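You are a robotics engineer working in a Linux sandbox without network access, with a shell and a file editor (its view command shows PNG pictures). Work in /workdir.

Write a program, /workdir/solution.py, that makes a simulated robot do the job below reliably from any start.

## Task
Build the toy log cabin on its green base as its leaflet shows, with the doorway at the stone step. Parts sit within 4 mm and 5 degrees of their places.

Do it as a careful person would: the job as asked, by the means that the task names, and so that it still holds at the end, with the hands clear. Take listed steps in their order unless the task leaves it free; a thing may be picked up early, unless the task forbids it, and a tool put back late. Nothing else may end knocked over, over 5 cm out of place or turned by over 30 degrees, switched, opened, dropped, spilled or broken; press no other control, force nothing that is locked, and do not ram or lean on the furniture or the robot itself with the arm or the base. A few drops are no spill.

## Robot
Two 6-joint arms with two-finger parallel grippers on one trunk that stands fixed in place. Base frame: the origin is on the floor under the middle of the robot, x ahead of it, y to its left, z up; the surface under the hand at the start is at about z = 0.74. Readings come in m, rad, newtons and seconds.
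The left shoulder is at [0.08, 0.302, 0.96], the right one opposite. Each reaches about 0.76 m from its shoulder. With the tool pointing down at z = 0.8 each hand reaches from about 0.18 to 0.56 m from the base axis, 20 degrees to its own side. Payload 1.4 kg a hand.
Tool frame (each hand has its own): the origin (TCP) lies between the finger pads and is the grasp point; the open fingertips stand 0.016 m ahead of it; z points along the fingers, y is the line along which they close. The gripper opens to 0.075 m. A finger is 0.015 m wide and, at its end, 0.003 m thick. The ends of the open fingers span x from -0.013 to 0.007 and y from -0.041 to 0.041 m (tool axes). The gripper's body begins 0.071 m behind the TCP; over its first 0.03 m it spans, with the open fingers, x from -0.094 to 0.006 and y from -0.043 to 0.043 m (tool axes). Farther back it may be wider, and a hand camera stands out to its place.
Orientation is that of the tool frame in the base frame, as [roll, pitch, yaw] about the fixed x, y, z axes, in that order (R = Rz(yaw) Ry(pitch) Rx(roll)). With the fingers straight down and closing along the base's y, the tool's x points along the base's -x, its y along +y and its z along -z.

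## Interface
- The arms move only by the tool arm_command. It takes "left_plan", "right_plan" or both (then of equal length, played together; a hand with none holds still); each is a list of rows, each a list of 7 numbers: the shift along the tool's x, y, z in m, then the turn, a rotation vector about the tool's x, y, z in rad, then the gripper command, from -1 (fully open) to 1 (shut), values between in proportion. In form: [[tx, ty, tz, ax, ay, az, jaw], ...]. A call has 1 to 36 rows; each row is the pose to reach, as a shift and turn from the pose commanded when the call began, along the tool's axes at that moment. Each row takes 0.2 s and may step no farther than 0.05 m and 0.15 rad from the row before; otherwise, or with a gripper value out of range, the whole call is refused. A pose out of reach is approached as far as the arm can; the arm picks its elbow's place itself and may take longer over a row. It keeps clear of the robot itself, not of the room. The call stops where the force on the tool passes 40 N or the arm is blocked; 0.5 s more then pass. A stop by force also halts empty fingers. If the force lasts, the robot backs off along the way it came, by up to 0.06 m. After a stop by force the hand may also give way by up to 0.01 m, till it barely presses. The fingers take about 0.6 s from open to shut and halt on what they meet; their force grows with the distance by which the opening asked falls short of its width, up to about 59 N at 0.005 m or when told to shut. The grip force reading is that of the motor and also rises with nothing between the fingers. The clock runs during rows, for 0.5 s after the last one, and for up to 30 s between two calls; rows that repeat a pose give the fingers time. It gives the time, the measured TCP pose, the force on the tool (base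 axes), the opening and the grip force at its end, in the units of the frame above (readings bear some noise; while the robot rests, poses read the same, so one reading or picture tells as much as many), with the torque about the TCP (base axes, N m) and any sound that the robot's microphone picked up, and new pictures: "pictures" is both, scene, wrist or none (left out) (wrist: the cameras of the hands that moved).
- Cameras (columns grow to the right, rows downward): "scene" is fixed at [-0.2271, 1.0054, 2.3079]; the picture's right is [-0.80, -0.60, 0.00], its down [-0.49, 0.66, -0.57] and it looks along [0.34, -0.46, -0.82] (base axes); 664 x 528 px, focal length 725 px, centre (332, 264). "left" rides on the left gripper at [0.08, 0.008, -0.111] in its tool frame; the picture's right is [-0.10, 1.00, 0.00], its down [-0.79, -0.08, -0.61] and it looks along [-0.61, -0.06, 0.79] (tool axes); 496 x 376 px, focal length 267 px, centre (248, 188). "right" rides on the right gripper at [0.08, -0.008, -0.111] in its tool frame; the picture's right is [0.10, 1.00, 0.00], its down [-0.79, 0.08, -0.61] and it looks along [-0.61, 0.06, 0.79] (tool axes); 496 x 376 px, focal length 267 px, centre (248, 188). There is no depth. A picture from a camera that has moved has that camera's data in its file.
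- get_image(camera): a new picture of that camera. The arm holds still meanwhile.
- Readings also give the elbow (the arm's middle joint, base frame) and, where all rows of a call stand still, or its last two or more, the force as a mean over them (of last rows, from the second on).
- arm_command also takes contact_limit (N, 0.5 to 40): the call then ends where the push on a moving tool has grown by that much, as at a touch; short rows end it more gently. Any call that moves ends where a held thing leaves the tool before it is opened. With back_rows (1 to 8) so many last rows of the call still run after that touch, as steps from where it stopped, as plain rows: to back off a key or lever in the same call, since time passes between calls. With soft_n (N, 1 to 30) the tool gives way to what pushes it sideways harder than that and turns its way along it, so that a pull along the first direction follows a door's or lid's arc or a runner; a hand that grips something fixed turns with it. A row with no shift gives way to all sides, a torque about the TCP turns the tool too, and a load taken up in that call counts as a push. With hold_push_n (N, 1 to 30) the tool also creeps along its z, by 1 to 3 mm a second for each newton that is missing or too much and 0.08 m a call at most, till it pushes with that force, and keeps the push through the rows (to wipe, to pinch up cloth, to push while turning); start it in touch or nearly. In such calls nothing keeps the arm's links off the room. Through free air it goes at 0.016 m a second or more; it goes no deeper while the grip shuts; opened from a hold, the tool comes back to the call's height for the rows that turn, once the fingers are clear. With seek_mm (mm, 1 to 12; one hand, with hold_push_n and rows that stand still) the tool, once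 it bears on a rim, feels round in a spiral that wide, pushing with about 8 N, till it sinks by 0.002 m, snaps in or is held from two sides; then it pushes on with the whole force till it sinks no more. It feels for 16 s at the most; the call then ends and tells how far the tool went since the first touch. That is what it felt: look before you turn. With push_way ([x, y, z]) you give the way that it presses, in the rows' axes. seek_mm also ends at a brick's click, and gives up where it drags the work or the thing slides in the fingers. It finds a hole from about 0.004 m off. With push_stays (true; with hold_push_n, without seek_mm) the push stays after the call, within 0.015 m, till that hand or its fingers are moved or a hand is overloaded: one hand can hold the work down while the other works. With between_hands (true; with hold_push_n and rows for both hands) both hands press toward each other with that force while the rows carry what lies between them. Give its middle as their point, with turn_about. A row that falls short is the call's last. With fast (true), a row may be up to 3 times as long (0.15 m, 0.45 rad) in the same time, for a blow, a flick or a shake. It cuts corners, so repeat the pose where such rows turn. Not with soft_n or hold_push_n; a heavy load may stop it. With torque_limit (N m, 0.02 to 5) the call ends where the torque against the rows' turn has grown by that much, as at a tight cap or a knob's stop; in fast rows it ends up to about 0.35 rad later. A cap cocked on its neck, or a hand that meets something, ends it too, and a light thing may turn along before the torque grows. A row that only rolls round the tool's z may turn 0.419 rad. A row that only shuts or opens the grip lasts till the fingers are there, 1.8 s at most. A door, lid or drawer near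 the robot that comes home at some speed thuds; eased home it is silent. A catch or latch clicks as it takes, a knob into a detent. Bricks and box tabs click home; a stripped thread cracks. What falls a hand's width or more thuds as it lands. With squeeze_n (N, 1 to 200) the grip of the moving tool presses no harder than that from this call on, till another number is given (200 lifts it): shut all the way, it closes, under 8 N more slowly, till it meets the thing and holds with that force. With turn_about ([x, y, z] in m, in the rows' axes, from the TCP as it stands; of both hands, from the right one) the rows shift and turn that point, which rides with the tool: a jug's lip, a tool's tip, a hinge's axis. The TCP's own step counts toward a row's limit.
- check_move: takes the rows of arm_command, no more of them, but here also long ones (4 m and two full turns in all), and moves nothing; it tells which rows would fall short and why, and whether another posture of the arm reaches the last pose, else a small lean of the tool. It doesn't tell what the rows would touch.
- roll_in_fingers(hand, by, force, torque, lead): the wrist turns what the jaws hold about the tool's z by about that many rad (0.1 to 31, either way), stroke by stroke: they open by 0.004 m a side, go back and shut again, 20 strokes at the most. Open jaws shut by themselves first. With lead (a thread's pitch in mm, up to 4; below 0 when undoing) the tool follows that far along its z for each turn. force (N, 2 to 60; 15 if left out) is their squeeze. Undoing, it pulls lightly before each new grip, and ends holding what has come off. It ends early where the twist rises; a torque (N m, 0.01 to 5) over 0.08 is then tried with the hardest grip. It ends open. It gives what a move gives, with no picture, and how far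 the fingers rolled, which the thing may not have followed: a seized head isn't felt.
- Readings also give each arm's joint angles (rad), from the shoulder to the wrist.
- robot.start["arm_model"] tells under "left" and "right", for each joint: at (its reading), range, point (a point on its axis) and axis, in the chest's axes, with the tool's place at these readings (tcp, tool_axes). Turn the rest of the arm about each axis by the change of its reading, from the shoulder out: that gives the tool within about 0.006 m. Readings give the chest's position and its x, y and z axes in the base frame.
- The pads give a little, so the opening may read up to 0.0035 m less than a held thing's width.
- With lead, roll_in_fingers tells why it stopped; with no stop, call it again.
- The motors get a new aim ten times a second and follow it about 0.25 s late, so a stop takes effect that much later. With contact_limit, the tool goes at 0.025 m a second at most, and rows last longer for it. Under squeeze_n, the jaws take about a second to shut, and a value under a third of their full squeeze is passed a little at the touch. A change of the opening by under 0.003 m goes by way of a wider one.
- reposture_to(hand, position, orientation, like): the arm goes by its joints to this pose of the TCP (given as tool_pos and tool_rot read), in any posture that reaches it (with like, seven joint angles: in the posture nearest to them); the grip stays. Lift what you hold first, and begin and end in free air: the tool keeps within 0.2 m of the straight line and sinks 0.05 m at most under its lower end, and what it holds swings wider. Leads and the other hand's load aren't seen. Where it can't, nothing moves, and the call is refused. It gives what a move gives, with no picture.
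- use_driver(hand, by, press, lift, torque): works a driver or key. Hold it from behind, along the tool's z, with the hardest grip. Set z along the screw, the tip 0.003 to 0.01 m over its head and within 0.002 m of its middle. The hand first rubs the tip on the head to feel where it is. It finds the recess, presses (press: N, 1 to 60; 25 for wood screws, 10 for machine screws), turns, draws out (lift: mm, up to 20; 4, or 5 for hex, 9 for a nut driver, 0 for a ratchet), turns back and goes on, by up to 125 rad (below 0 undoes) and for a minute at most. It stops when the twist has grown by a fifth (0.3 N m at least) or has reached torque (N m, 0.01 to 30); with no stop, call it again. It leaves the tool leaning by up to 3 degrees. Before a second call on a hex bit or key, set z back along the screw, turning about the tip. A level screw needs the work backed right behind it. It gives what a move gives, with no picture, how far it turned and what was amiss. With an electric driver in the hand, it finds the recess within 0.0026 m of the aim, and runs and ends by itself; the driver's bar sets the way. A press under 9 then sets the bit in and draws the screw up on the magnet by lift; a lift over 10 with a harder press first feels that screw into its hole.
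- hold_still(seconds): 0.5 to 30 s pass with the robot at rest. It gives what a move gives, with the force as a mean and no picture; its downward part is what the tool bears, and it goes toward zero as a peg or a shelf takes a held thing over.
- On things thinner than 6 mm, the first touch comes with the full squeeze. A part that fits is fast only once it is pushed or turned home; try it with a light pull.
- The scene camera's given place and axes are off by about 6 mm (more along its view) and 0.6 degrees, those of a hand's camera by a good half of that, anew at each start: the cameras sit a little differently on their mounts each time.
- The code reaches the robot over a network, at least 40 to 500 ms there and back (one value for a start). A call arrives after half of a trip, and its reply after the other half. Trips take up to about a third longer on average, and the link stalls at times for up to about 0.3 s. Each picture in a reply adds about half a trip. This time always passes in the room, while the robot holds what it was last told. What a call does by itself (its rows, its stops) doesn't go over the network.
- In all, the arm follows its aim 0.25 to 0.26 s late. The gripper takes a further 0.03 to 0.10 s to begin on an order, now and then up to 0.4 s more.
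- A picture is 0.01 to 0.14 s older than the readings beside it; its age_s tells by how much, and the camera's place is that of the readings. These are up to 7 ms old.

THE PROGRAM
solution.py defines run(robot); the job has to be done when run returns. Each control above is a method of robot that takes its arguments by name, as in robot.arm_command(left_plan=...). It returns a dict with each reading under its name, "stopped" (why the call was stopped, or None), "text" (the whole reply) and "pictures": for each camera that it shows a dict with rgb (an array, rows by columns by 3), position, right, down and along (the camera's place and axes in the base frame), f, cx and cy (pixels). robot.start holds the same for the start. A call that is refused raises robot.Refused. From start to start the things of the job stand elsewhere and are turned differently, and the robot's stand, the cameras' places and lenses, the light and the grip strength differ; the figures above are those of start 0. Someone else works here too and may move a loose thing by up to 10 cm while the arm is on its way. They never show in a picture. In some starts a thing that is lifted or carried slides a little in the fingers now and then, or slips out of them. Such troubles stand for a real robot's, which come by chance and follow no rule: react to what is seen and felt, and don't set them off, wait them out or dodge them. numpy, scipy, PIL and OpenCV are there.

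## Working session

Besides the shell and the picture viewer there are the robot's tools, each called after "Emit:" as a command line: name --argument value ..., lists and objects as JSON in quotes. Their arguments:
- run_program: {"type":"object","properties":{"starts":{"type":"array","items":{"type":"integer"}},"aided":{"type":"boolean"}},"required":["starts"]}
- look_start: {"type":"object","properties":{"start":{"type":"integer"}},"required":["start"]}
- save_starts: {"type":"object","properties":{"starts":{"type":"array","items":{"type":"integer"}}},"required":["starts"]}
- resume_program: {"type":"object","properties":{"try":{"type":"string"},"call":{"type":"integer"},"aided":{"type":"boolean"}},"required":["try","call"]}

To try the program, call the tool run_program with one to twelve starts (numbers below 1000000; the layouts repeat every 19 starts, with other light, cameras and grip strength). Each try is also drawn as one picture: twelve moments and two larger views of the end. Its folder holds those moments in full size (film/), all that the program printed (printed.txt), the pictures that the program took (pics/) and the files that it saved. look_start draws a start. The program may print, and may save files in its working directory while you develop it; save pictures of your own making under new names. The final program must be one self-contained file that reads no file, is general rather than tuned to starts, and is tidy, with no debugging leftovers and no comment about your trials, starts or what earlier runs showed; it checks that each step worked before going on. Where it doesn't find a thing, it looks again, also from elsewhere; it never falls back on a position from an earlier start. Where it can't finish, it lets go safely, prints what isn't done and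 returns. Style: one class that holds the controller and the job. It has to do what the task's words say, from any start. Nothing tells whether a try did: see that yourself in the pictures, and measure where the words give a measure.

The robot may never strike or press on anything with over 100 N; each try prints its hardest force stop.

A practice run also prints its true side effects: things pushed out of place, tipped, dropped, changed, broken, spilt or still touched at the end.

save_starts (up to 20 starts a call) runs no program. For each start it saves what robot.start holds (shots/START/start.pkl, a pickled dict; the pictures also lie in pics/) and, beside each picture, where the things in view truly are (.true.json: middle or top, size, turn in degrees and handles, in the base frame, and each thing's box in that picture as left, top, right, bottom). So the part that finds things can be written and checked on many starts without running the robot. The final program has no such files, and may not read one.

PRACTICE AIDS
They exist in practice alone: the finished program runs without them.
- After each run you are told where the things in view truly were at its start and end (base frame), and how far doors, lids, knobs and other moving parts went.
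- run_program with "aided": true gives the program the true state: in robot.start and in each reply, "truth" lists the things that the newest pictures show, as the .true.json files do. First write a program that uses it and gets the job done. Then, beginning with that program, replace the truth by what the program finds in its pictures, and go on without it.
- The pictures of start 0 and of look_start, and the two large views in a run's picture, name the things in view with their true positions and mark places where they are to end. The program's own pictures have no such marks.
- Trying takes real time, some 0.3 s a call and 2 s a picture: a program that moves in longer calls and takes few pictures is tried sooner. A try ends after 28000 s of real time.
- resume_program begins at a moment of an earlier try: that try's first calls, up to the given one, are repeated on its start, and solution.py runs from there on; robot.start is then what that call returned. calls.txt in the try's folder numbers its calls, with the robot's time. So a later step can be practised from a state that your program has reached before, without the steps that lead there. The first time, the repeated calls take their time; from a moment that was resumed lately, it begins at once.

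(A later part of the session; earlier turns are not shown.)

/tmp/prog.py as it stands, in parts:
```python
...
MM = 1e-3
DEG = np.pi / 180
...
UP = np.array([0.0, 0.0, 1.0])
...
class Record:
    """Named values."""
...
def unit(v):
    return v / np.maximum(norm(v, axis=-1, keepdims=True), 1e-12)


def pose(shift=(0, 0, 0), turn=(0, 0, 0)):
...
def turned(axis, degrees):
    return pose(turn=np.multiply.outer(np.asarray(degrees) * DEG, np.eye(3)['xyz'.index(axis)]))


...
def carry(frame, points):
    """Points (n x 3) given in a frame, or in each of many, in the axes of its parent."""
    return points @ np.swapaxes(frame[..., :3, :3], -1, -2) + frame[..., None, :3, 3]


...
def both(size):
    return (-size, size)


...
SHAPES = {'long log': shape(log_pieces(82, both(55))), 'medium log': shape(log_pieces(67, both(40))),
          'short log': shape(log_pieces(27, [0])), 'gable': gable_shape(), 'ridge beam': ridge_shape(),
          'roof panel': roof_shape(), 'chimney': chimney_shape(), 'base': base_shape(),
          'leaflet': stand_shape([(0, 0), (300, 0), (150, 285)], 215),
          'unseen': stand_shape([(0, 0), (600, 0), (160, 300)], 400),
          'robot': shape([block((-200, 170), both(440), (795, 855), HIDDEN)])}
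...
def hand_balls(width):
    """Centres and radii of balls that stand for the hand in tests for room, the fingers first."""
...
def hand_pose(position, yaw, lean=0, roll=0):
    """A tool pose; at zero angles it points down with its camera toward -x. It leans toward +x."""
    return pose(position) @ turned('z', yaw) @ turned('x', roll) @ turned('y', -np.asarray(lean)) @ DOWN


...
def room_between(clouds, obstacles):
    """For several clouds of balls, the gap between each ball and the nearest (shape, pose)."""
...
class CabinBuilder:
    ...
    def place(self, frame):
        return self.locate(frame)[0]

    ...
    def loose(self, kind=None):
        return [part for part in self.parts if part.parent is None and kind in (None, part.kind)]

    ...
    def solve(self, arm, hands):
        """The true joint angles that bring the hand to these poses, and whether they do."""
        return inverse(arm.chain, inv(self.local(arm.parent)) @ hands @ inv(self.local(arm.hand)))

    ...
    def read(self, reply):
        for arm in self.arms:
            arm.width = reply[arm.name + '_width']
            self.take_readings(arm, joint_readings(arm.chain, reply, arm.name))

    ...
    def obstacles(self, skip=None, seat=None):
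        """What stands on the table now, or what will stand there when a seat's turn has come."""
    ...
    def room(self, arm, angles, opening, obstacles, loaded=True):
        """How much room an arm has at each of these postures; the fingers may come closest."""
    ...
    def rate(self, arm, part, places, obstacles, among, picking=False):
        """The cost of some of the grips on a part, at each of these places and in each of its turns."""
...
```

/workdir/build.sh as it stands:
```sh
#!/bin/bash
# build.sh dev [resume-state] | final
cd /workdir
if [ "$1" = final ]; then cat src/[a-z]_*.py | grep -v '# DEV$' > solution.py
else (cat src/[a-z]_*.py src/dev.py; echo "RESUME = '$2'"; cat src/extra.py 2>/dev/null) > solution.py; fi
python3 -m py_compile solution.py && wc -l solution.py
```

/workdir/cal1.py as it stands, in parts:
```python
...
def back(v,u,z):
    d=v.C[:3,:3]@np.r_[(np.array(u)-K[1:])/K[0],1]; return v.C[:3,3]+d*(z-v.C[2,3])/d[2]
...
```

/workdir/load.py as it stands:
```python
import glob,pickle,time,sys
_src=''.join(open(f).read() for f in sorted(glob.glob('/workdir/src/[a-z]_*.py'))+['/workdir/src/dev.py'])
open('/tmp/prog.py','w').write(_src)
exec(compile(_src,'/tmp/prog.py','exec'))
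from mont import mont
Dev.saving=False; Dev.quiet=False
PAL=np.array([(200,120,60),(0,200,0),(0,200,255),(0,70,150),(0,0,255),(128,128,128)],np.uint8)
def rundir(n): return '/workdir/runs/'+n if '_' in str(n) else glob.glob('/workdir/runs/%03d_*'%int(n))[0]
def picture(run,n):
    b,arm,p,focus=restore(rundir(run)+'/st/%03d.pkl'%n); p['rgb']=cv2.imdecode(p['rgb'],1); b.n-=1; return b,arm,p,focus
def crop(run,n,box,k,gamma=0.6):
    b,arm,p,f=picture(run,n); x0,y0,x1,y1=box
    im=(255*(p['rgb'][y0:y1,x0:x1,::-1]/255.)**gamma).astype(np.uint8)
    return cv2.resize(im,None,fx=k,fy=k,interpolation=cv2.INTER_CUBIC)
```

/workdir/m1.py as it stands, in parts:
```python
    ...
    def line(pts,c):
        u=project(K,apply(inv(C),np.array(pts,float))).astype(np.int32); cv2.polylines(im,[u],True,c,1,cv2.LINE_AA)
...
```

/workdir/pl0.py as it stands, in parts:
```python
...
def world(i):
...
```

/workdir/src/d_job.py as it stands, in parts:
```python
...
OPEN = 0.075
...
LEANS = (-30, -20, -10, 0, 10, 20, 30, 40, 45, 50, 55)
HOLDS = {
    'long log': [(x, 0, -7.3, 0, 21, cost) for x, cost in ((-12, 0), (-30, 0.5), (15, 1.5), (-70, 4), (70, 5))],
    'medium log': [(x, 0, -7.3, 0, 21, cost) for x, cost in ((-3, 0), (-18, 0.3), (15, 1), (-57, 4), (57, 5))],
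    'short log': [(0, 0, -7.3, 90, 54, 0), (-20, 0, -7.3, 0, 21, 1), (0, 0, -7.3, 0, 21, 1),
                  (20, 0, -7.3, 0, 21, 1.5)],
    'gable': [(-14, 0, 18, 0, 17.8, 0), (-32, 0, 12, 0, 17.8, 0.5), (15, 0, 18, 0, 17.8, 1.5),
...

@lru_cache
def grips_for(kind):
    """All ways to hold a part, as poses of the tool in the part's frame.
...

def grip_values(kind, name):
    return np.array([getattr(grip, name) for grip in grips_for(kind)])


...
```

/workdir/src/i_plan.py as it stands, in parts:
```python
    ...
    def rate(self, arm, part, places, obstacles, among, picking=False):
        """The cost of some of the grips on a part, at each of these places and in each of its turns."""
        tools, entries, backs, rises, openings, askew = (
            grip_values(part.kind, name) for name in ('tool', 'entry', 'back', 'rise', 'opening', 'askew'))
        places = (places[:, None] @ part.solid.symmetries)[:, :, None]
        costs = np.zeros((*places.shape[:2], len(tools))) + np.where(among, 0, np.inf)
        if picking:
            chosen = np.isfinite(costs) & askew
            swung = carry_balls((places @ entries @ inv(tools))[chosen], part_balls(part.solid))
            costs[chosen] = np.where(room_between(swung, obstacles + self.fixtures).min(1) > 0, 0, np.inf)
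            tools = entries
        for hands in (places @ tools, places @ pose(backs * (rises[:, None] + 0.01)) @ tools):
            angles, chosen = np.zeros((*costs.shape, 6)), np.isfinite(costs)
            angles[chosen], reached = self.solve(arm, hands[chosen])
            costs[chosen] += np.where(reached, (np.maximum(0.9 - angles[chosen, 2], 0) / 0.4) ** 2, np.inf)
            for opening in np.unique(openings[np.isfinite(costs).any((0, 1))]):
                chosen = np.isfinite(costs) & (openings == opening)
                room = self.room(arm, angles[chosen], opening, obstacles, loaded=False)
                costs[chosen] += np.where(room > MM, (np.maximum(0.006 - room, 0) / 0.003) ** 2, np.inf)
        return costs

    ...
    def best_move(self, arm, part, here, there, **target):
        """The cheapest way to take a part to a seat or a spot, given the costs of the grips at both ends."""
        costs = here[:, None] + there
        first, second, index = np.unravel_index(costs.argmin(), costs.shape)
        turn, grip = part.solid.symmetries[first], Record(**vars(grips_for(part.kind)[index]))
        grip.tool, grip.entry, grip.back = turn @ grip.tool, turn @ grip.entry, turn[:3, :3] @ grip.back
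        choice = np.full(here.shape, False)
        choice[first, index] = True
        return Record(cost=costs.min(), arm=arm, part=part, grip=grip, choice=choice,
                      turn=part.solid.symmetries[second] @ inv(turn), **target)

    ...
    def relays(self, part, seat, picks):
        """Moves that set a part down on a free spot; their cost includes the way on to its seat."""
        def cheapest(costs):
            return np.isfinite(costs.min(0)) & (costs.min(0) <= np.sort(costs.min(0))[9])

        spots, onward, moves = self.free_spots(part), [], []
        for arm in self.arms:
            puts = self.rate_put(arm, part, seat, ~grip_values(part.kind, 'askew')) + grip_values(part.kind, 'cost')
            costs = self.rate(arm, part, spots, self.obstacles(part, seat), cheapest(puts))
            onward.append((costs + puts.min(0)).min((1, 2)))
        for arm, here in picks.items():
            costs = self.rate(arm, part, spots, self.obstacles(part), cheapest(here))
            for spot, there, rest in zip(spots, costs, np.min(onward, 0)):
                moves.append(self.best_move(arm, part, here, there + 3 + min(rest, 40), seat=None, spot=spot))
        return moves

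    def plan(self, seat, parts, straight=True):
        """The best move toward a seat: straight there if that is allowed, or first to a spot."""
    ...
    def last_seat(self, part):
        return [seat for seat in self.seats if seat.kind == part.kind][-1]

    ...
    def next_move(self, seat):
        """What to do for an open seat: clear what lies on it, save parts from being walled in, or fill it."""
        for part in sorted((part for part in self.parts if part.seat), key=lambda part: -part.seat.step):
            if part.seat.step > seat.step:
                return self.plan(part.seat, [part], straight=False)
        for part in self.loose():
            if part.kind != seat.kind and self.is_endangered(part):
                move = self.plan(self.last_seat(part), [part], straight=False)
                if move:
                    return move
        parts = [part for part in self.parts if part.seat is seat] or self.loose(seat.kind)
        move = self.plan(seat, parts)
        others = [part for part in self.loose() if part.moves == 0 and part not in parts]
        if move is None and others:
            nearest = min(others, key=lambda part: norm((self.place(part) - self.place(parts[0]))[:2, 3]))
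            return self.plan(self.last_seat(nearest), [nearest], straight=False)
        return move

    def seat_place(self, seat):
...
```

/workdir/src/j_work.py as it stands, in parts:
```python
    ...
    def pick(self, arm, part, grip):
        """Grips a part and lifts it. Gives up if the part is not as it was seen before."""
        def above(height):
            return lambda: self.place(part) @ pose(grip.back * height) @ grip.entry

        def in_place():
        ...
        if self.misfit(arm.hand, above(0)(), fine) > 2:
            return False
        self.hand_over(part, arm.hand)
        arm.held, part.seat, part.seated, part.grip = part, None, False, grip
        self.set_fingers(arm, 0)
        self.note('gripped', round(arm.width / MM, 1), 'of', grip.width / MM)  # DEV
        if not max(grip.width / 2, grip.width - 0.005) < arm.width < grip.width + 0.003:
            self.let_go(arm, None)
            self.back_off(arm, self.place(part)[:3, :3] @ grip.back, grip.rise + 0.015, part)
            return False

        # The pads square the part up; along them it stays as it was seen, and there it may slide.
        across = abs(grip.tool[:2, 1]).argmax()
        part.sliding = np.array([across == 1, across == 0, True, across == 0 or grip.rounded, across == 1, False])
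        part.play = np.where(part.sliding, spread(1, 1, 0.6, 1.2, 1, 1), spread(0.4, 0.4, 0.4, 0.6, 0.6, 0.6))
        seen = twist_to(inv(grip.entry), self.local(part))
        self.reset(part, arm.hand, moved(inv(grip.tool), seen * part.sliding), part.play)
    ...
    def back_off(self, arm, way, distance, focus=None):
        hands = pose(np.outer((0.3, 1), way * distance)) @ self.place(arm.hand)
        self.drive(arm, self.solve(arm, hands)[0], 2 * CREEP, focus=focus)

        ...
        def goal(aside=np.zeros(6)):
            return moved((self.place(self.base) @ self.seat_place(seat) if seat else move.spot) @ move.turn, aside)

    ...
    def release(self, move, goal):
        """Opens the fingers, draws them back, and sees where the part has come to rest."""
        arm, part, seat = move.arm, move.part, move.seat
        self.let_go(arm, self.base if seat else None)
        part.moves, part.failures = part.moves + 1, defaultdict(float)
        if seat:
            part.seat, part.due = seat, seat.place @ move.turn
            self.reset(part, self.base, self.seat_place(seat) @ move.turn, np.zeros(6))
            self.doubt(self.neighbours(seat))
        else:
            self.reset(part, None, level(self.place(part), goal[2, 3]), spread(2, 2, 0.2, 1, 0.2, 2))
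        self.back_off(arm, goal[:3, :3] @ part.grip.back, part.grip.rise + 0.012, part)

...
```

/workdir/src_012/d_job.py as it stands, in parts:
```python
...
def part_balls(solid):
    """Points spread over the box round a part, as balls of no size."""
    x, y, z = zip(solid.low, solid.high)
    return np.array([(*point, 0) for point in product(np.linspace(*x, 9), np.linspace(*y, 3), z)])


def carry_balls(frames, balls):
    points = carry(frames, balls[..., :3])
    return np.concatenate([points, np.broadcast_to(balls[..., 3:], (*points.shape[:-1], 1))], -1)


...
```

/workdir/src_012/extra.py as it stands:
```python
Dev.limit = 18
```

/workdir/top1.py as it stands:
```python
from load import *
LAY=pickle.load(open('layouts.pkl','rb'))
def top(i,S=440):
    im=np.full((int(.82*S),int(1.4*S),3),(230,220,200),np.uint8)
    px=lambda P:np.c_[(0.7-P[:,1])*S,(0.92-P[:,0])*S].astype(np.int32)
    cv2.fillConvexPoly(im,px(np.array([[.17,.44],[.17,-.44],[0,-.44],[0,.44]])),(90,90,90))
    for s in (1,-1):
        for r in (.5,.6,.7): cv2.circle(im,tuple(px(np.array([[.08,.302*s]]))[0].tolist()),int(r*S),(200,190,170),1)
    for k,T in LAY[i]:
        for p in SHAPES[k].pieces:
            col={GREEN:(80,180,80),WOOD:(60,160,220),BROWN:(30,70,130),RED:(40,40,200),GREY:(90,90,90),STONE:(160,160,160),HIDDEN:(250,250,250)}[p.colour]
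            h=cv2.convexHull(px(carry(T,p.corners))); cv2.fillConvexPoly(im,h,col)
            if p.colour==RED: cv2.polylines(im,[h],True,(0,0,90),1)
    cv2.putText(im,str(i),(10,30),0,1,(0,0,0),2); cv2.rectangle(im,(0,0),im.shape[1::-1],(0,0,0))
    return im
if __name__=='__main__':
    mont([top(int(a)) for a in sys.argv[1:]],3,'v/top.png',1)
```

```bash
cd /workdir && python3 top1.py 6 8 1 11 12 3 && cat > /tmp/r6.py <<'E'
import sys; sys.path.insert(0,'/workdir')
from pl0 import *
b=world(6)
p=b.loose('ridge beam')[0]
print(b.place(p).round(3), b.place(b.base).round(3), b.fixtures[1][1].round(3))
for arm in b.arms:
    among=grip_values(p.kind,'cost')<np.inf
    for name,obs in (('none',[]),('now',b.obstacles(p))):
        c=b.rate(arm,p,b.place(p)[None],obs,among,picking=True)[0]+grip_values(p.kind,'cost')
        idx=np.argsort(c.min(0))[:5]
        print(arm.name,name,[(grips_for(p.kind)[i].label,round(c.min(0)[i],1)) for i in idx])
    f=b.fixtures; b.fixtures=f[:1]
    c=b.rate(arm,p,b.place(p)[None],[],among,picking=True)[0]+grip_values(p.kind,'cost')
    idx=np.argsort(c.min(0))[:5]
    print(arm.name,'noleaf',[(grips_for(p.kind)[i].label,round(c.min(0)[i],1)) for i in idx]); b.fixtures=f
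E
python3 /tmp/r6.py
```

```text
[[ 0.4 -0.9  0.   0.7]
 [ 0.9  0.4  0.  -0. ]
 [ 0.   0.   1.   0.7]
 [ 0.   0.   0.   1. ]] [[-0.3 -1.   0.   0.5]
 [ 1.  -0.3  0.  -0. ]
 [ 0.   0.   1.   0.7]
 [ 0.   0.   0.   1. ]] [[ 1.  -0.   0.   0.8]
 [ 0.   1.   0.  -0.1]
 [ 0.   0.   1.   0.7]
 [ 0.   0.   0.   1. ]]
left none [((-14, 0, 0, -30, 0, 0), np.float64(inf)), ((-14, 0, 0, -30, 0, -30), np.float64(inf)), ((-14, 0, 0, -30, 0, -15), np.float64(inf)), ((-14, 0, 0, -30, 0, 15), np.float64(inf)), ((-14, 0, 0, -30, 0, 30), np.float64(inf))]
left now [((-14, 0, 0, -30, 0, 0), np.float64(inf)), ((-14, 0, 0, -30, 0, -30), np.float64(inf)), ((-14, 0, 0, -30, 0, -15), np.float64(inf)), ((-14, 0, 0, -30, 0, 15), np.float64(inf)), ((-14, 0, 0, -30, 0, 30), np.float64(inf))]
left noleaf [((-14, 0, 0, -30, 0, 0), np.float64(inf)), ((-14, 0, 0, -30, 0, -30), np.float64(inf)), ((-14, 0, 0, -30, 0, -15), np.float64(inf)), ((-14, 0, 0, -30, 0, 15), np.float64(inf)), ((-14, 0, 0, -30, 0, 30), np.float64(inf))]
right none [((0, 0, 90, 55, 0, 30), np.float64(13.7)), ((-74, 0, 0, 40, 0, -15), np.float64(inf)), ((-74, 0, 0, 40, 0, 15), np.float64(inf)), ((-74, 0, 0, 40, 0, 30), np.float64(inf)), ((-74, 0, 0, 45, 0, 0), np.float64(inf))]
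right now [((-14, 0, 0, -30, 0, 0), np.float64(inf)), ((-14, 0, 0, -30, 0, -30), np.float64(inf)), ((-14, 0, 0, -30, 0, -15), np.float64(inf)), ((-14, 0, 0, -30, 0, 15), np.float64(inf)), ((-14, 0, 0, -30, 0, 30), np.float64(inf))]
right noleaf [((-72, 0, 0, 50, 0, -15), np.float64(12.6)), ((-72, 0, 0, 50, 0, -30), np.float64(12.8)), ((-74, 0, 0, 50, 0, -15), np.float64(13.1)), ((-72, 0, 0, 45, 0, -30), np.float64(13.4)), ((-74, 0, 0, 50, 0, -30), np.float64(13.6))]
```

View /workdir/v/top.png

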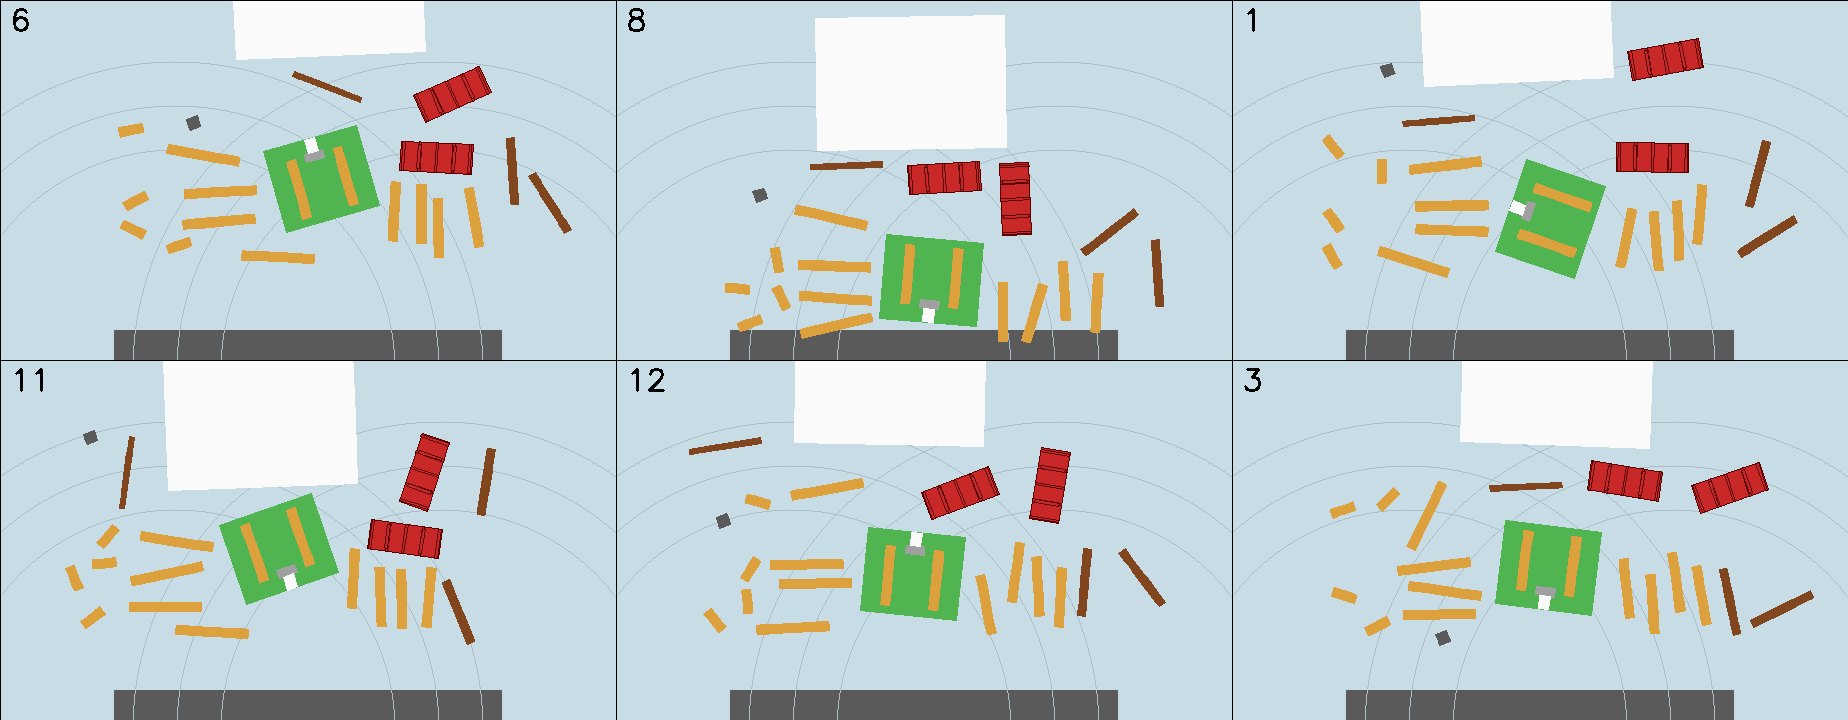

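```bash
cd /workdir && cat > /tmp/r6.py <<'E'
import sys; sys.path.insert(0,'/workdir')
from pl0 import *
np.set_printoptions(precision=3)
b=world(6)
p=b.loose('ridge beam')[0]; arm=b.arms[1]
P=b.place(p); print(P[:3,3],np.arctan2(P[1,0],P[0,0])/DEG,b.fixtures[1][1][:3,3])
for x,tips,lean,roll,askew in product((-72,-78),(4,10),(40,50,55),(0,8,16,24),(0,-8)):
    middle=np.array([x,0,0])*MM
    for sg in (1,-1):
        tool=hand_pose((0,0,0),0,lean,roll*sg); back=-hand_pose((0,0,0),0,0,roll*sg)[:3,2]
        tool[:3,3]=middle-carry(tool,np.array([[-1,0,10]])*MM)[0]
        balls=hand_balls(.028); lowest=carry(tool,balls[balls[:,3]==0,:3])[:,2].min()
        tool[:3,3]+=back*(tips*MM-lowest)/back[2]
        h=P@pose(middle)@turned('z',askew)@pose(-middle)@tool
        a,ok=b.solve(arm,h[None])
        if ok[0]: print(x,tips,lean,roll*sg,askew,a[0],b.room(arm,a,.028,b.obstacles(p),loaded=False))
print(arm.chain.limits.T)
E
python3 /tmp/r6.py
```

```text
[ 0.722 -0.044  0.74 ] 68.96248897457818 [ 0.794 -0.053  0.74 ]
-72 4 40 -16 0 [ 0.231  1.419  0.489  0.603  1.146 -0.934] [0.015]
-72 4 40 -16 -8 [ 0.253  1.34   0.66   0.461  1.244 -0.797] [0.014]
-72 4 40 -24 0 [ 0.257  1.224  0.932  0.254  1.224 -0.968] [0.013]
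-72 4 40 -24 -8 [ 0.284  1.207  0.973  0.192  1.338 -0.84 ] [0.011]
-72 4 50 -8 -8 [ 0.186  1.374  0.655  0.394  1.009 -0.727] [-0.004]
-72 4 50 -16 0 [ 0.187  1.303  0.811  0.297  0.979 -0.915] [-0.004]
-72 4 50 -16 -8 [ 0.212  1.24   0.957  0.143  1.093 -0.777] [-0.008]
-72 4 50 -24 0 [ 0.209  1.194  1.081  0.041  1.047 -0.959] [-0.]
-72 4 50 -24 -8 [ 0.24   1.163  1.159 -0.062  1.176 -0.834] [-0.009]
-72 4 55 -8 0 [ 0.147  1.472  0.488  0.488  0.831 -0.851] [-0.01]
-72 4 55 -8 -8 [ 0.167  1.322  0.816  0.212  0.939 -0.699] [-0.006]
-72 4 55 -16 0 [ 0.166  1.288  0.896  0.172  0.895 -0.895] [-0.008]
-72 4 55 -16 -8 [ 0.192  1.224  1.048  0.004  1.017 -0.757] [-0.005]
-72 4 55 -24 0 [ 0.186  1.198  1.127 -0.06   0.959 -0.944] [-0.005]
-72 4 55 -24 -8 [ 0.218  1.163  1.22  -0.181  1.094 -0.821] [-0.009]
-72 10 40 -16 0 [ 0.233  1.39   0.525  0.596  1.147 -0.933] [0.015]
-72 10 40 -16 -8 [ 0.255  1.318  0.68   0.462  1.246 -0.795] [0.016]
-72 10 40 -24 0 [ 0.259  1.2    0.956  0.253  1.226 -0.965] [0.012]
-72 10 40 -24 -8 [ 0.288  1.185  0.993  0.194  1.341 -0.837] [0.012]
-72 10 50 -8 -8 [ 0.187  1.356  0.667  0.399  1.01  -0.727] [-0.005]
-72 10 50 -16 0 [ 0.189  1.281  0.832  0.297  0.98  -0.914] [-0.003]
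-72 10 50 -16 -8 [ 0.214  1.22   0.973  0.147  1.094 -0.776] [-0.004]
-72 10 50 -24 0 [ 0.212  1.17   1.104  0.04   1.049 -0.956] [0.002]
-72 10 50 -24 -8 [ 0.243  1.141  1.178 -0.06   1.179 -0.831] [-0.003]
-72 10 55 -8 0 [ 0.147  1.448  0.514  0.486  0.831 -0.851] [-0.009]
-72 10 55 -8 -8 [ 0.168  1.305  0.828  0.218  0.94  -0.698] [-0.003]
-72 10 55 -16 0 [ 0.167  1.266  0.916  0.172  0.896 -0.893] [-0.006]
-72 10 55 -16 -8 [ 0.194  1.204  1.063  0.008  1.019 -0.756] [-0.007]
-72 10 55 -24 0 [ 0.188  1.174  1.151 -0.06   0.961 -0.942] [-0.003]
-72 10 55 -24 -8 [ 0.221  1.14   1.239 -0.179  1.097 -0.819] [-0.011]
-78 4 40 -16 0 [ 0.223  1.377  0.574  0.564  1.141 -0.942] [0.015]
-78 4 40 -16 -8 [ 0.244  1.311  0.718  0.434  1.239 -0.804] [0.015]
-78 4 40 -24 0 [ 0.248  1.205  0.97   0.237  1.218 -0.975] [0.012]
-78 4 40 -24 -8 [ 0.276  1.189  1.011  0.175  1.332 -0.846] [0.011]
-78 4 50 -8 -8 [ 0.177  1.348  0.706  0.372  1.003 -0.735] [-0.006]
-78 4 50 -16 0 [ 0.178  1.284  0.849  0.282  0.972 -0.923] [-0.009]
-78 4 50 -16 -8 [ 0.203  1.223  0.991  0.13   1.086 -0.784] [-0.01]
-78 4 50 -24 0 [ 0.2    1.18   1.11   0.03   1.04  -0.966] [-0.005]
-78 4 50 -24 -8 [ 0.231  1.15   1.187 -0.074  1.169 -0.84 ] [-0.009]
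-78 4 55 0 -8 [ 0.136  1.49   0.457  0.486  0.855 -0.654] [-0.009]
-78 4 55 0 -8 [ 0.136  1.49   0.457  0.486  0.855 -0.654] [-0.009]
-78 4 55 -8 0 [ 0.138  1.437  0.558  0.459  0.825 -0.861] [-0.014]
-78 4 55 -8 -8 [ 0.158  1.304  0.853  0.198  0.933 -0.707] [-0.006]
-78 4 55 -16 0 [ 0.156  1.272  0.928  0.161  0.889 -0.903] [-0.012]
-78 4 55 -16 -8 [ 0.182  1.21   1.076 -0.007  1.01  -0.764] [-0.007]
-78 4 55 -24 0 [ 0.176  1.185  1.153 -0.069  0.951 -0.952] [-0.009]
-78 4 55 -24 -8 [ 0.208  1.15   1.245 -0.191  1.086 -0.827] [-0.011]
-78 10 40 -16 0 [ 0.224  1.352  0.602  0.561  1.142 -0.941] [0.018]
-78 10 40 -16 -8 [ 0.246  1.29   0.736  0.437  1.24  -0.802] [0.014]
-78 10 40 -24 0 [ 0.251  1.182  0.993  0.237  1.22  -0.972] [0.016]
-78 10 40 -24 -8 [ 0.279  1.167  1.03   0.177  1.335 -0.844] [0.012]
-78 10 50 -8 -8 [ 0.178  1.331  0.717  0.378  1.004 -0.735] [-0.006]
-78 10 50 -16 0 [ 0.18   1.262  0.869  0.283  0.974 -0.922] [-0.004]
-78 10 50 -16 -8 [ 0.205  1.203  1.006  0.134  1.088 -0.783] [-0.004]
-78 10 50 -24 0 [ 0.202  1.156  1.132  0.03   1.042 -0.964] [-0.003]
-78 10 50 -24 -8 [ 0.234  1.128  1.206 -0.072  1.171 -0.838] [-0.003]
-78 10 55 0 -8 [ 0.136  1.476  0.461  0.496  0.855 -0.654] [-0.003]
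-78 10 55 0 -8 [ 0.136  1.476  0.461  0.496  0.855 -0.654] [-0.003]
-78 10 55 -8 0 [ 0.138  1.416  0.579  0.459  0.826 -0.86 ] [-0.013]
-78 10 55 -8 -8 [ 0.159  1.287  0.864  0.204  0.934 -0.706] [-0.005]
-78 10 55 -16 0 [ 0.158  1.25   0.948  0.162  0.89  -0.902] [-0.011]
-78 10 55 -16 -8 [ 0.185  1.19   1.092 -0.003  1.012 -0.763] [-0.009]
-78 10 55 -24 0 [ 0.179  1.161  1.176 -0.069  0.953 -0.95 ] [-0.007]
-78 10 55 -24 -8 [ 0.212  1.128  1.265 -0.189  1.089 -0.825] [-0.013]
[[-2.483 -1.436  0.4   -1.436  0.135 -1.959]
 [ 2.919  1.959  2.954  1.436  3.007  1.959]]
```

```bash
cd /workdir && python3 - <<'E'
import re
def sub(f,a,b,n=1):
    s=open(f).read(); assert s.count(a)>=1,(f,a); open(f,'w').write(s.replace(a,b) if n==0 else s.replace(a,b,n))
s=open('src/d_job.py').read()
i=s.index('@lru_cache\ndef grips_for'); j=s.index('def grip_values')
s=s[:i]+'''def way_out(hands):
    """The steepest way up between the planes of a hand's pads."""
    across = hands[..., :3, 1]
    return unit(UP - across * across[..., 2:])


@lru_cache
def grips_for(kind):
    """All ways to hold a part, as poses of the tool in the part's frame.

    The hand may lean, or roll round a log. It may also enter askew or rolled, so that the closing
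    fingers swing or tip the part into line.
    """
    grips, height = [], SHAPES[kind].high[2] / MM
    for x, y, tips, yaw, width, cost in HOLDS[kind]:
        middle, rise = np.array([x, y, 0]) * MM, height - tips
        rounded = kind.endswith('log') and yaw == 0
        rolls = (8, 16, 24) if rounded else (16,) if abs(x) > 50 and width < 30 and yaw == 0 else ()
        slants = [(0, askew) for askew in (0, -30, -15, 15, 30)] + [(side * roll, 0) for roll in rolls for side in both(1)]
        for lean, (roll, askew) in product(LEANS, slants):
            tip = 0 if rounded else roll
            span = width / np.cos(askew * DEG) + (2.6 * rise + 12) * np.tan(abs(askew) * DEG) + abs(tip)
            if span > 68:
                continue
            opening = min(OPEN, round((span + 16 - abs(roll) * 0.35) / 2) * 2 * MM)
            tool = hand_pose((0, 0, 0), yaw, lean, roll)
            tool[:3, 3] = middle - carry(tool, np.array([[-1, 0, 10]]) * MM)[0]
            balls = hand_balls(opening)
            lowest = carry(tool, balls[balls[:, 3] == 0, :3])[:, 2].min()
            tool[:3, 3] += way_out(tool) * ((tips - abs(roll) / 20) * MM - lowest) / way_out(tool)[2]
            entry = pose(middle) @ turned('z', askew) @ pose(-middle) @ tool
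            grips.append(Record(tool=turned('x', -tip) @ tool, entry=entry, rise=rise * MM, width=width * MM,
                                opening=opening, rounded=rounded, swings=bool(askew or tip),
                                label=(x, y, yaw, lean, roll, askew),  # DEV
                                cost=cost + ((lean - 5) / 28) ** 2 + (roll / 10) ** 2 + abs(askew + tip) / 5))
    return grips


'''+s[j:]
open('src/d_job.py','w').write(s)
f='src/i_plan.py'
sub(f,"""        tools, entries, backs, rises, openings, askew = (
            grip_values(part.kind, name) for name in ('tool', 'entry', 'back', 'rise', 'opening', 'askew'))""","""        tools, entries, rises, openings, swings = (
            grip_values(part.kind, name) for name in ('tool', 'entry', 'rise', 'opening', 'swings'))""")
sub(f,"np.isfinite(costs) & askew","np.isfinite(costs) & swings")
sub(f,"""        for hands in (places @ tools, places @ pose(backs * (rises[:, None] + 0.01)) @ tools):
""","""        low = places @ tools
        for hands in (low, pose(way_out(low) * (rises[:, None] + 0.01)) @ low):
""")
sub(f,"grip.tool, grip.entry, grip.back = turn @ grip.tool, turn @ grip.entry, turn[:3, :3] @ grip.back","grip.tool, grip.entry = turn @ grip.tool, turn @ grip.entry")
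sub(f,"~grip_values(part.kind, 'askew')","~grip_values(part.kind, 'swings')")
sub(f,"""        others = [part for part in self.loose() if part.moves == 0 and part not in parts]
        if move is None and others:
            nearest = min(others, key=lambda part: norm((self.place(part) - self.place(parts[0]))[:2, 3]))
            return self.plan(self.last_seat(nearest), [nearest], straight=False)
        return move
""","""        balls = np.array([carry_balls(self.place(part), part_balls(part.solid)) for part in parts])
        gaps = {part: room_between(balls, [(part.solid, self.place(part))]).min()
                for part in self.loose() if part not in parts}
        for part in sorted(gaps, key=gaps.get):
            if move is None and gaps[part] < 0.04:
                move = self.plan(self.last_seat(part), [part], straight=False)
        return move
""")
f='src/j_work.py'
sub(f,"""        def above(height):
            return lambda: self.place(part) @ pose(grip.back * height) @ grip.entry
""","""        def above(height):
            return lambda: pose(way_out(self.place(part) @ grip.entry) * height) @ self.place(part) @ grip.entry
""")
sub(f,"self.back_off(arm, self.place(part)[:3, :3] @ grip.back, grip.rise + 0.015, part)","self.back_off(arm, way_out(self.place(arm.hand)), grip.rise + 0.015, part)")
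sub(f,"self.back_off(arm, goal[:3, :3] @ part.grip.back, part.grip.rise + 0.012, part)","self.back_off(arm, way_out(self.place(arm.hand)), part.grip.rise + 0.012, part)")
E
grep -n "\.back\b\|askew'" src/*.py; time python3 pl0.py
```

```text
layout 0 28s
layout 1 71s
   16 roof panel right 10.6 [0.785, -0.285] (-38, -26, 90, 50, 0, 0) -> [0.43, -0.4]
layout 2 24s
   15 roof panel left 6.4 [0.521, -0.206] (-38, -26, 90, 45, 0, 0) 
layout 3 41s
   14 ridge beam left 5.9 [0.632, 0.032] (-14, 0, 0, 50, 0, 15) 
layout 4 63s
   13 gable right 6.1 [0.447, -0.575] (-65, 0, 0, 45, 0, 0) 
   14 ridge beam left 5.5 [0.628, 0.169] (0, 0, 90, 40, 0, 0) 
   16 roof panel right 6.6 [0.699, -0.385] (-20, 0, 0, 40, 0, 0) -> [0.39, 0.16]
layout 5 22s
layout 6 41s
   13 gable right 6.6 [0.459, -0.55] (-14, 0, 0, 30, 0, 15) 
   14 ridge beam right 16.6 [0.722, -0.044] (-72, 0, 0, 40, -16, 0) -> [0.35, -0.2]
   15 roof panel right 6.5 [0.562, -0.292] (0, -26, 90, 50, 0, 0) 
layout 7 63s
   16 roof panel left 8.9 [0.595, -0.003] (-55, 0, 0, 45, 0, 0) -> [0.51, 0.36]
layout 8 40s
   1 long log right 13.6 [0.18, 0.199] (-70, 0, 0, 30, 24, 0) -> [0.51, -0.32]
   7 short log left 11.1 [0.185, 0.395] (20, 0, 0, -20, -24, 0) -> [0.35, 0.32]
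layout 9 34s
   12 gable right 3.1 [0.274, -0.262] (-14, 0, 0, 0, 0, 0) -> [0.27, -0.08]
   16 roof panel right 3.8 [0.627, -0.177] (0, 0, 90, 30, 0, 0) -> [0.47, -0.36]
layout 10 34s
   6 short log left 5.1 [0.321, 0.59] (20, 0, 0, 0, 16, 0) 
   7 short log left 7.3 [0.471, 0.587] (-20, 0, 0, 30, 16, 0) 
layout 11 36s
   15 roof panel left 6.9 [0.513, -0.22] (-38, -26, 90, 50, 0, 0) 
   16 roof panel right 5.6 [0.665, -0.265] (0, 0, 90, 50, 0, -15) 
   17 chimney left 5.3 [0.744, 0.494] (0, 0, 0, 55, 0, 0) 
layout 12 40s
   13 gable right 4.6 [0.425, -0.496] (-14, 0, 0, -30, 0, 0) -> [0.39, -0.16]
   14 ridge beam left 7.9 [0.724, 0.452] (0, 0, 90, 50, 0, 15) 
   16 roof panel right 5.7 [0.634, -0.286] (0, 0, 90, -20, 0, -15) 
layout 13 17s
layout 14 24s
   7 short log left 5.4 [0.454, 0.588] (20, 0, 0, 0, 16, 0) 
   16 roof panel right 5.6 [0.69, -0.183] (0, 0, 90, 50, 0, 0) -> [0.35, -0.08]
layout 15 56s
   14 ridge beam left 6.1 [0.685, 0.406] (0, 0, 90, 40, 0, 0) 
   16 roof panel right 9.5 [0.758, -0.357] (-55, 0, 0, 45, 0, 0) -> [0.43, -0.28]
layout 16 27s
   15 roof panel right 6.9 [0.537, -0.257] (-38, -26, 90, 50, 0, 0) 
   16 roof panel right 6.5 [0.688, -0.356] (-20, 0, 0, 30, 0, 0) -> [0.47, -0.24]
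layout 17 22s
layout 18 20s
real	6m7.355s
user	11m42.146s
sys	0m3.694s
```

```bash
cd /workdir && ./build.sh dev && cp -r src src_013
```

```text
1873 solution.py
```

Emit:
run_program --starts '[3,8,6,1]'

```text
start 3: the program ran to its end; ended at 2008 s after 679 calls; force stops 0; side effects: none; picture: runs/013_start3/film.png
truly, at the start (base frame, m): cabin base middle [0.447, -0.019, 0.756], turned -97.0 degrees; short log middle [0.384, 0.445, 0.75], turned 72.0 degrees; short log middle [0.315, 0.369, 0.75], turned -63.0 degrees; long log middle [0.342, 0.229, 0.75], turned -89.0 degrees; medium log middle [0.401, -0.197, 0.75], turned 6.0 degrees; medium log middle [0.365, -0.256, 0.75], turned 4.0 degrees; short log middle [0.579, 0.448, 0.75], turned 108.0 degrees; short log middle [0.603, 0.345, 0.75], turned 134.0 degrees; long log middle [0.395, 0.216, 0.75], turned -98.0 degrees; medium log middle [0.415, -0.31, 0.75], turned 8.0 degrees; medium log middle [0.385, -0.367, 0.75], turned 10.0 degrees; long log middle [0.451, 0.241, 0.75], turned -83.0 degrees; long log middle [0.566, 0.257, 0.75], turned -26.0 degrees; gable middle [0.371, -0.432, 0.765], turned -78.0 degrees; roof panel middle [0.63, -0.432, 0.749], turned -71.0 degrees; gable middle [0.354, -0.55, 0.765], turned 26.0 degrees
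truly, at the end (base frame, m): cabin base middle [0.448, -0.019, 0.756], turned -97.0 degrees; short log middle [0.424, 0.04, 0.772], turned 83.0 degrees; short log middle [0.41, -0.071, 0.772], turned -97.0 degrees; long log middle [0.494, -0.027, 0.811], turned -97.0 degrees; medium log middle [0.449, -0.075, 0.782], turned -7.0 degrees; medium log middle [0.448, -0.076, 0.802], turned -7.0 degrees; short log middle [0.423, 0.039, 0.792], turned 83.0 degrees; short log middle [0.409, -0.07, 0.792], turned 83.0 degrees; long log middle [0.496, -0.026, 0.772], turned -97.0 degrees; medium log middle [0.463, 0.034, 0.782], turned -7.0 degrees; medium log middle [0.462, 0.033, 0.802], turned -7.0 degrees; long log middle [0.495, -0.026, 0.792], turned -97.0 degrees; long log middle [0.415, -0.017, 0.811], turned -97.0 degrees; gable middle [0.462, 0.034, 0.837], turned 83.0 degrees; roof panel middle [0.493, -0.026, 0.847], turned -97.0 degrees; gable middle [0.448, -0.076, 0.837], turned 83.0 degrees
Not finished: a roof panel could not be seated. Not in place: roof panel, chimney
pictures 304 calls 679 clock 2007.4 real 2890 parts 18

start 8: the program ran to its end; ended at 1379 s after 601 calls; force stops 0; side effects: none; picture: runs/013_start8/film.png
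truly, at the start (base frame, m): cabin base middle [0.282, -0.017, 0.756], turned -95.0 degrees; short log middle [0.185, 0.395, 0.75], turned -69.0 degrees; short log middle [0.243, 0.324, 0.75], turned 27.0 degrees; long log middle [0.18, 0.199, 0.75], turned -77.0 degrees; medium log middle [0.211, -0.18, 0.75], turned 0.0 degrees; medium log middle [0.208, -0.251, 0.75], turned -17.0 degrees; short log middle [0.264, 0.424, 0.75], turned -95.0 degrees; short log middle [0.329, 0.334, 0.75], turned 9.0 degrees; long log middle [0.242, 0.201, 0.75], turned -94.0 degrees; medium log middle [0.258, -0.319, 0.75], turned 3.0 degrees; medium log middle [0.232, -0.393, 0.75], turned -3.0 degrees; long log middle [0.315, 0.203, 0.75], turned -92.0 degrees; long log middle [0.425, 0.211, 0.75], turned -103.0 degrees; gable middle [0.392, -0.422, 0.765], turned 38.0 degrees; roof panel middle [0.467, -0.208, 0.749], turned 2.0 degrees; gable middle [0.299, -0.531, 0.765], turned -86.0 degrees
truly, at the end (base frame, m): cabin base middle [0.282, -0.017, 0.756], turned -95.0 degrees; short log middle [0.245, -0.067, 0.792], turned 85.0 degrees; short log middle [0.246, -0.068, 0.772], turned 84.0 degrees; long log middle [0.379, 0.269, 0.75], turned 63.0 degrees; medium log middle [0.211, -0.18, 0.75], turned 0.0 degrees; medium log middle [0.208, -0.251, 0.75], turned -17.0 degrees; short log middle [0.255, 0.041, 0.792], turned -95.0 degrees; short log middle [0.256, 0.041, 0.772], turned -95.0 degrees; long log middle [0.242, 0.201, 0.75], turned -94.0 degrees; medium log middle [0.285, -0.071, 0.782], turned 175.0 degrees; medium log middle [0.295, 0.038, 0.782], turned 175.0 degrees; long log middle [0.331, -0.021, 0.772], turned 85.0 degrees; long log middle [0.33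, -0.02, 0.792], turned 85.0 degrees; gable middle [0.392, -0.422, 0.765], turned 38.0 degrees; roof panel middle [0.467, -0.208, 0.749], turned 2.0 degrees; gable middle [0.299, -0.531, 0.765], turned -86.0 degrees
Not finished: a medium log could not be seated. Not in place: medium log, medium log, long log, long log, gable, gable, ridge beam, roof panel, roof panel, chimney
pictures 213 calls 601 clock 1378.6 real 1722 parts 18

start 6: the program ran to its end; ended at 1212 s after 469 calls; force stops 5, the hardest at 40 N; side effects: none; picture: runs/013_start6/film.png
truly, at the start (base frame, m): cabin base middle [0.514, -0.03, 0.756], turned 106.0 degrees; short log middle [0.398, 0.397, 0.75], turned 64.0 degrees; short log middle [0.362, 0.293, 0.75], turned -71.0 degrees; long log middle [0.335, 0.068, 0.75], turned -93.0 degrees; medium log middle [0.439, -0.196, 0.75], turned -3.0 degrees; medium log middle [0.433, -0.258, 0.75], turned 0.0 degrees; short log middle [0.463, 0.392, 0.75], turned -61.0 degrees; short log middle [0.624, 0.402, 0.75], turned -79.0 degrees; long log middle [0.416, 0.202, 0.75], turned 95.0 degrees; medium log middle [0.402, -0.296, 0.75], turned 1.0 degrees; medium log middle [0.426, -0.378, 0.75], turned 10.0 degrees; long log middle [0.483, 0.199, 0.75], turned -87.0 degrees; long log middle [0.567, 0.238, 0.75], turned -100.0 degrees; gable middle [0.459, -0.55, 0.765], turned -58.0 degrees; roof panel middle [0.562, -0.292, 0.749], turned -93.0 degrees; gable middle [0.531, -0.465, 0.765], turned -86.0 degrees
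truly, at the end (base frame, m): cabin base middle [0.514, -0.03, 0.756], turned 106.0 degrees; short log middle [0.528, 0.031, 0.772], turned 106.0 degrees; short log middle [0.558, -0.075, 0.772], turned -74.0 degrees; long log middle [0.466, -0.044, 0.772], turned -74.0 degrees; medium log middle [0.519, -0.086, 0.782], turned 16.0 degrees; medium log middle [0.488, 0.02, 0.802], turned 16.0 degrees; short log middle [0.557, -0.074, 0.792], turned -73.0 degrees; short log middle [0.527, 0.03, 0.792], turned -74.0 degrees; long log middle [0.465, -0.044, 0.792], turned 106.0 degrees; medium log middle [0.518, -0.086, 0.802], turned 16.0 degrees; medium log middle [0.489, 0.019, 0.782], turned 15.0 degrees; long log middle [0.541, -0.022, 0.812], turned -74.0 degrees; long log middle [0.464, -0.043, 0.812], turned 106.0 degrees; gable middle [0.487, 0.02, 0.837], turned -74.0 degrees; roof panel middle [0.562, -0.292, 0.749], turned -93.0 degrees; gable middle [0.517, -0.087, 0.837], turned -74.0 degrees
Not finished: a ridge beam could not be set down. Not in place: ridge beam, roof panel, roof panel, chimney
pictures 198 calls 464 clock 1212.1 real 1599 parts 17

start 1: the program ran to its end; ended at 1458 s after 398 calls; force stops 1, the hardest at 40 N; side effects: none; picture: runs/013_start1/film.png
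truly, at the start (base frame, m): cabin base middle [0.422, -0.024, 0.756], turned 161.0 degrees; short log middle [0.337, 0.472, 0.75], turned -150.0 degrees; short log middle [0.419, 0.469, 0.75], turned -144.0 degrees; long log middle [0.325, 0.287, 0.75], turned -108.0 degrees; medium log middle [0.379, -0.196, 0.75], turned -12.0 degrees; medium log middle [0.372, -0.264, 0.75], turned 5.0 degrees; short log middle [0.531, 0.359, 0.75], turned -179.0 degrees; short log middle [0.586, 0.47, 0.75], turned -140.0 degrees; long log middle [0.396, 0.2, 0.75], turned -92.0 degrees; medium log middle [0.396, -0.314, 0.75], turned 2.0 degrees; medium log middle [0.432, -0.363, 0.75], turned -5.0 degrees; long log middle [0.452, 0.2, 0.75], turned -89.0 degrees; long log middle [0.543, 0.215, 0.75], turned -83.0 degrees; gable middle [0.524, -0.495, 0.765], turned -105.0 degrees; roof panel middle [0.562, -0.256, 0.749], turned -91.0 degrees; gable middle [0.382, -0.517, 0.765], turned 32.0 degrees
truly, at the end (base frame, m): cabin base middle [0.422, -0.024, 0.756], turned 161.0 degrees; medium log middle [0.47, -0.051, 0.782], turned 72.0 degrees; short log middle [0.379, 0.021, 0.772], turned -18.0 degrees; short log middle [0.377, 0.022, 0.792], turned 162.0 degrees; long log middle [0.404, -0.072, 0.811], turned -18.0 degrees; medium log middle [0.366, -0.016, 0.782], turned 72.0 degrees; medium log middle [0.469, -0.05, 0.802], turned 72.0 degrees; gable middle [0.361, -0.017, 0.837], turned -18.0 degrees; roof panel middle [0.426, 0.003, 0.847], turned -17.0 degrees; gable middle [0.467, -0.05, 0.837], turned 162.0 degrees; roof panel middle [0.785, -0.277, 0.749], turned -78.0 degrees; ridge beam middle [0.415, -0.033, 0.864], turned 163.0 degrees; chimney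 middle [0.759, 0.345, 0.755], turned -108.0 degrees; log cabin leaflet middle [0.832, 0.052, 0.873], turned -88.0 degrees
Not finished: a roof panel could not be seated. Not in place: roof panel, chimney
pictures 185 calls 398 clock 1458.3 real 2063 parts 17
```

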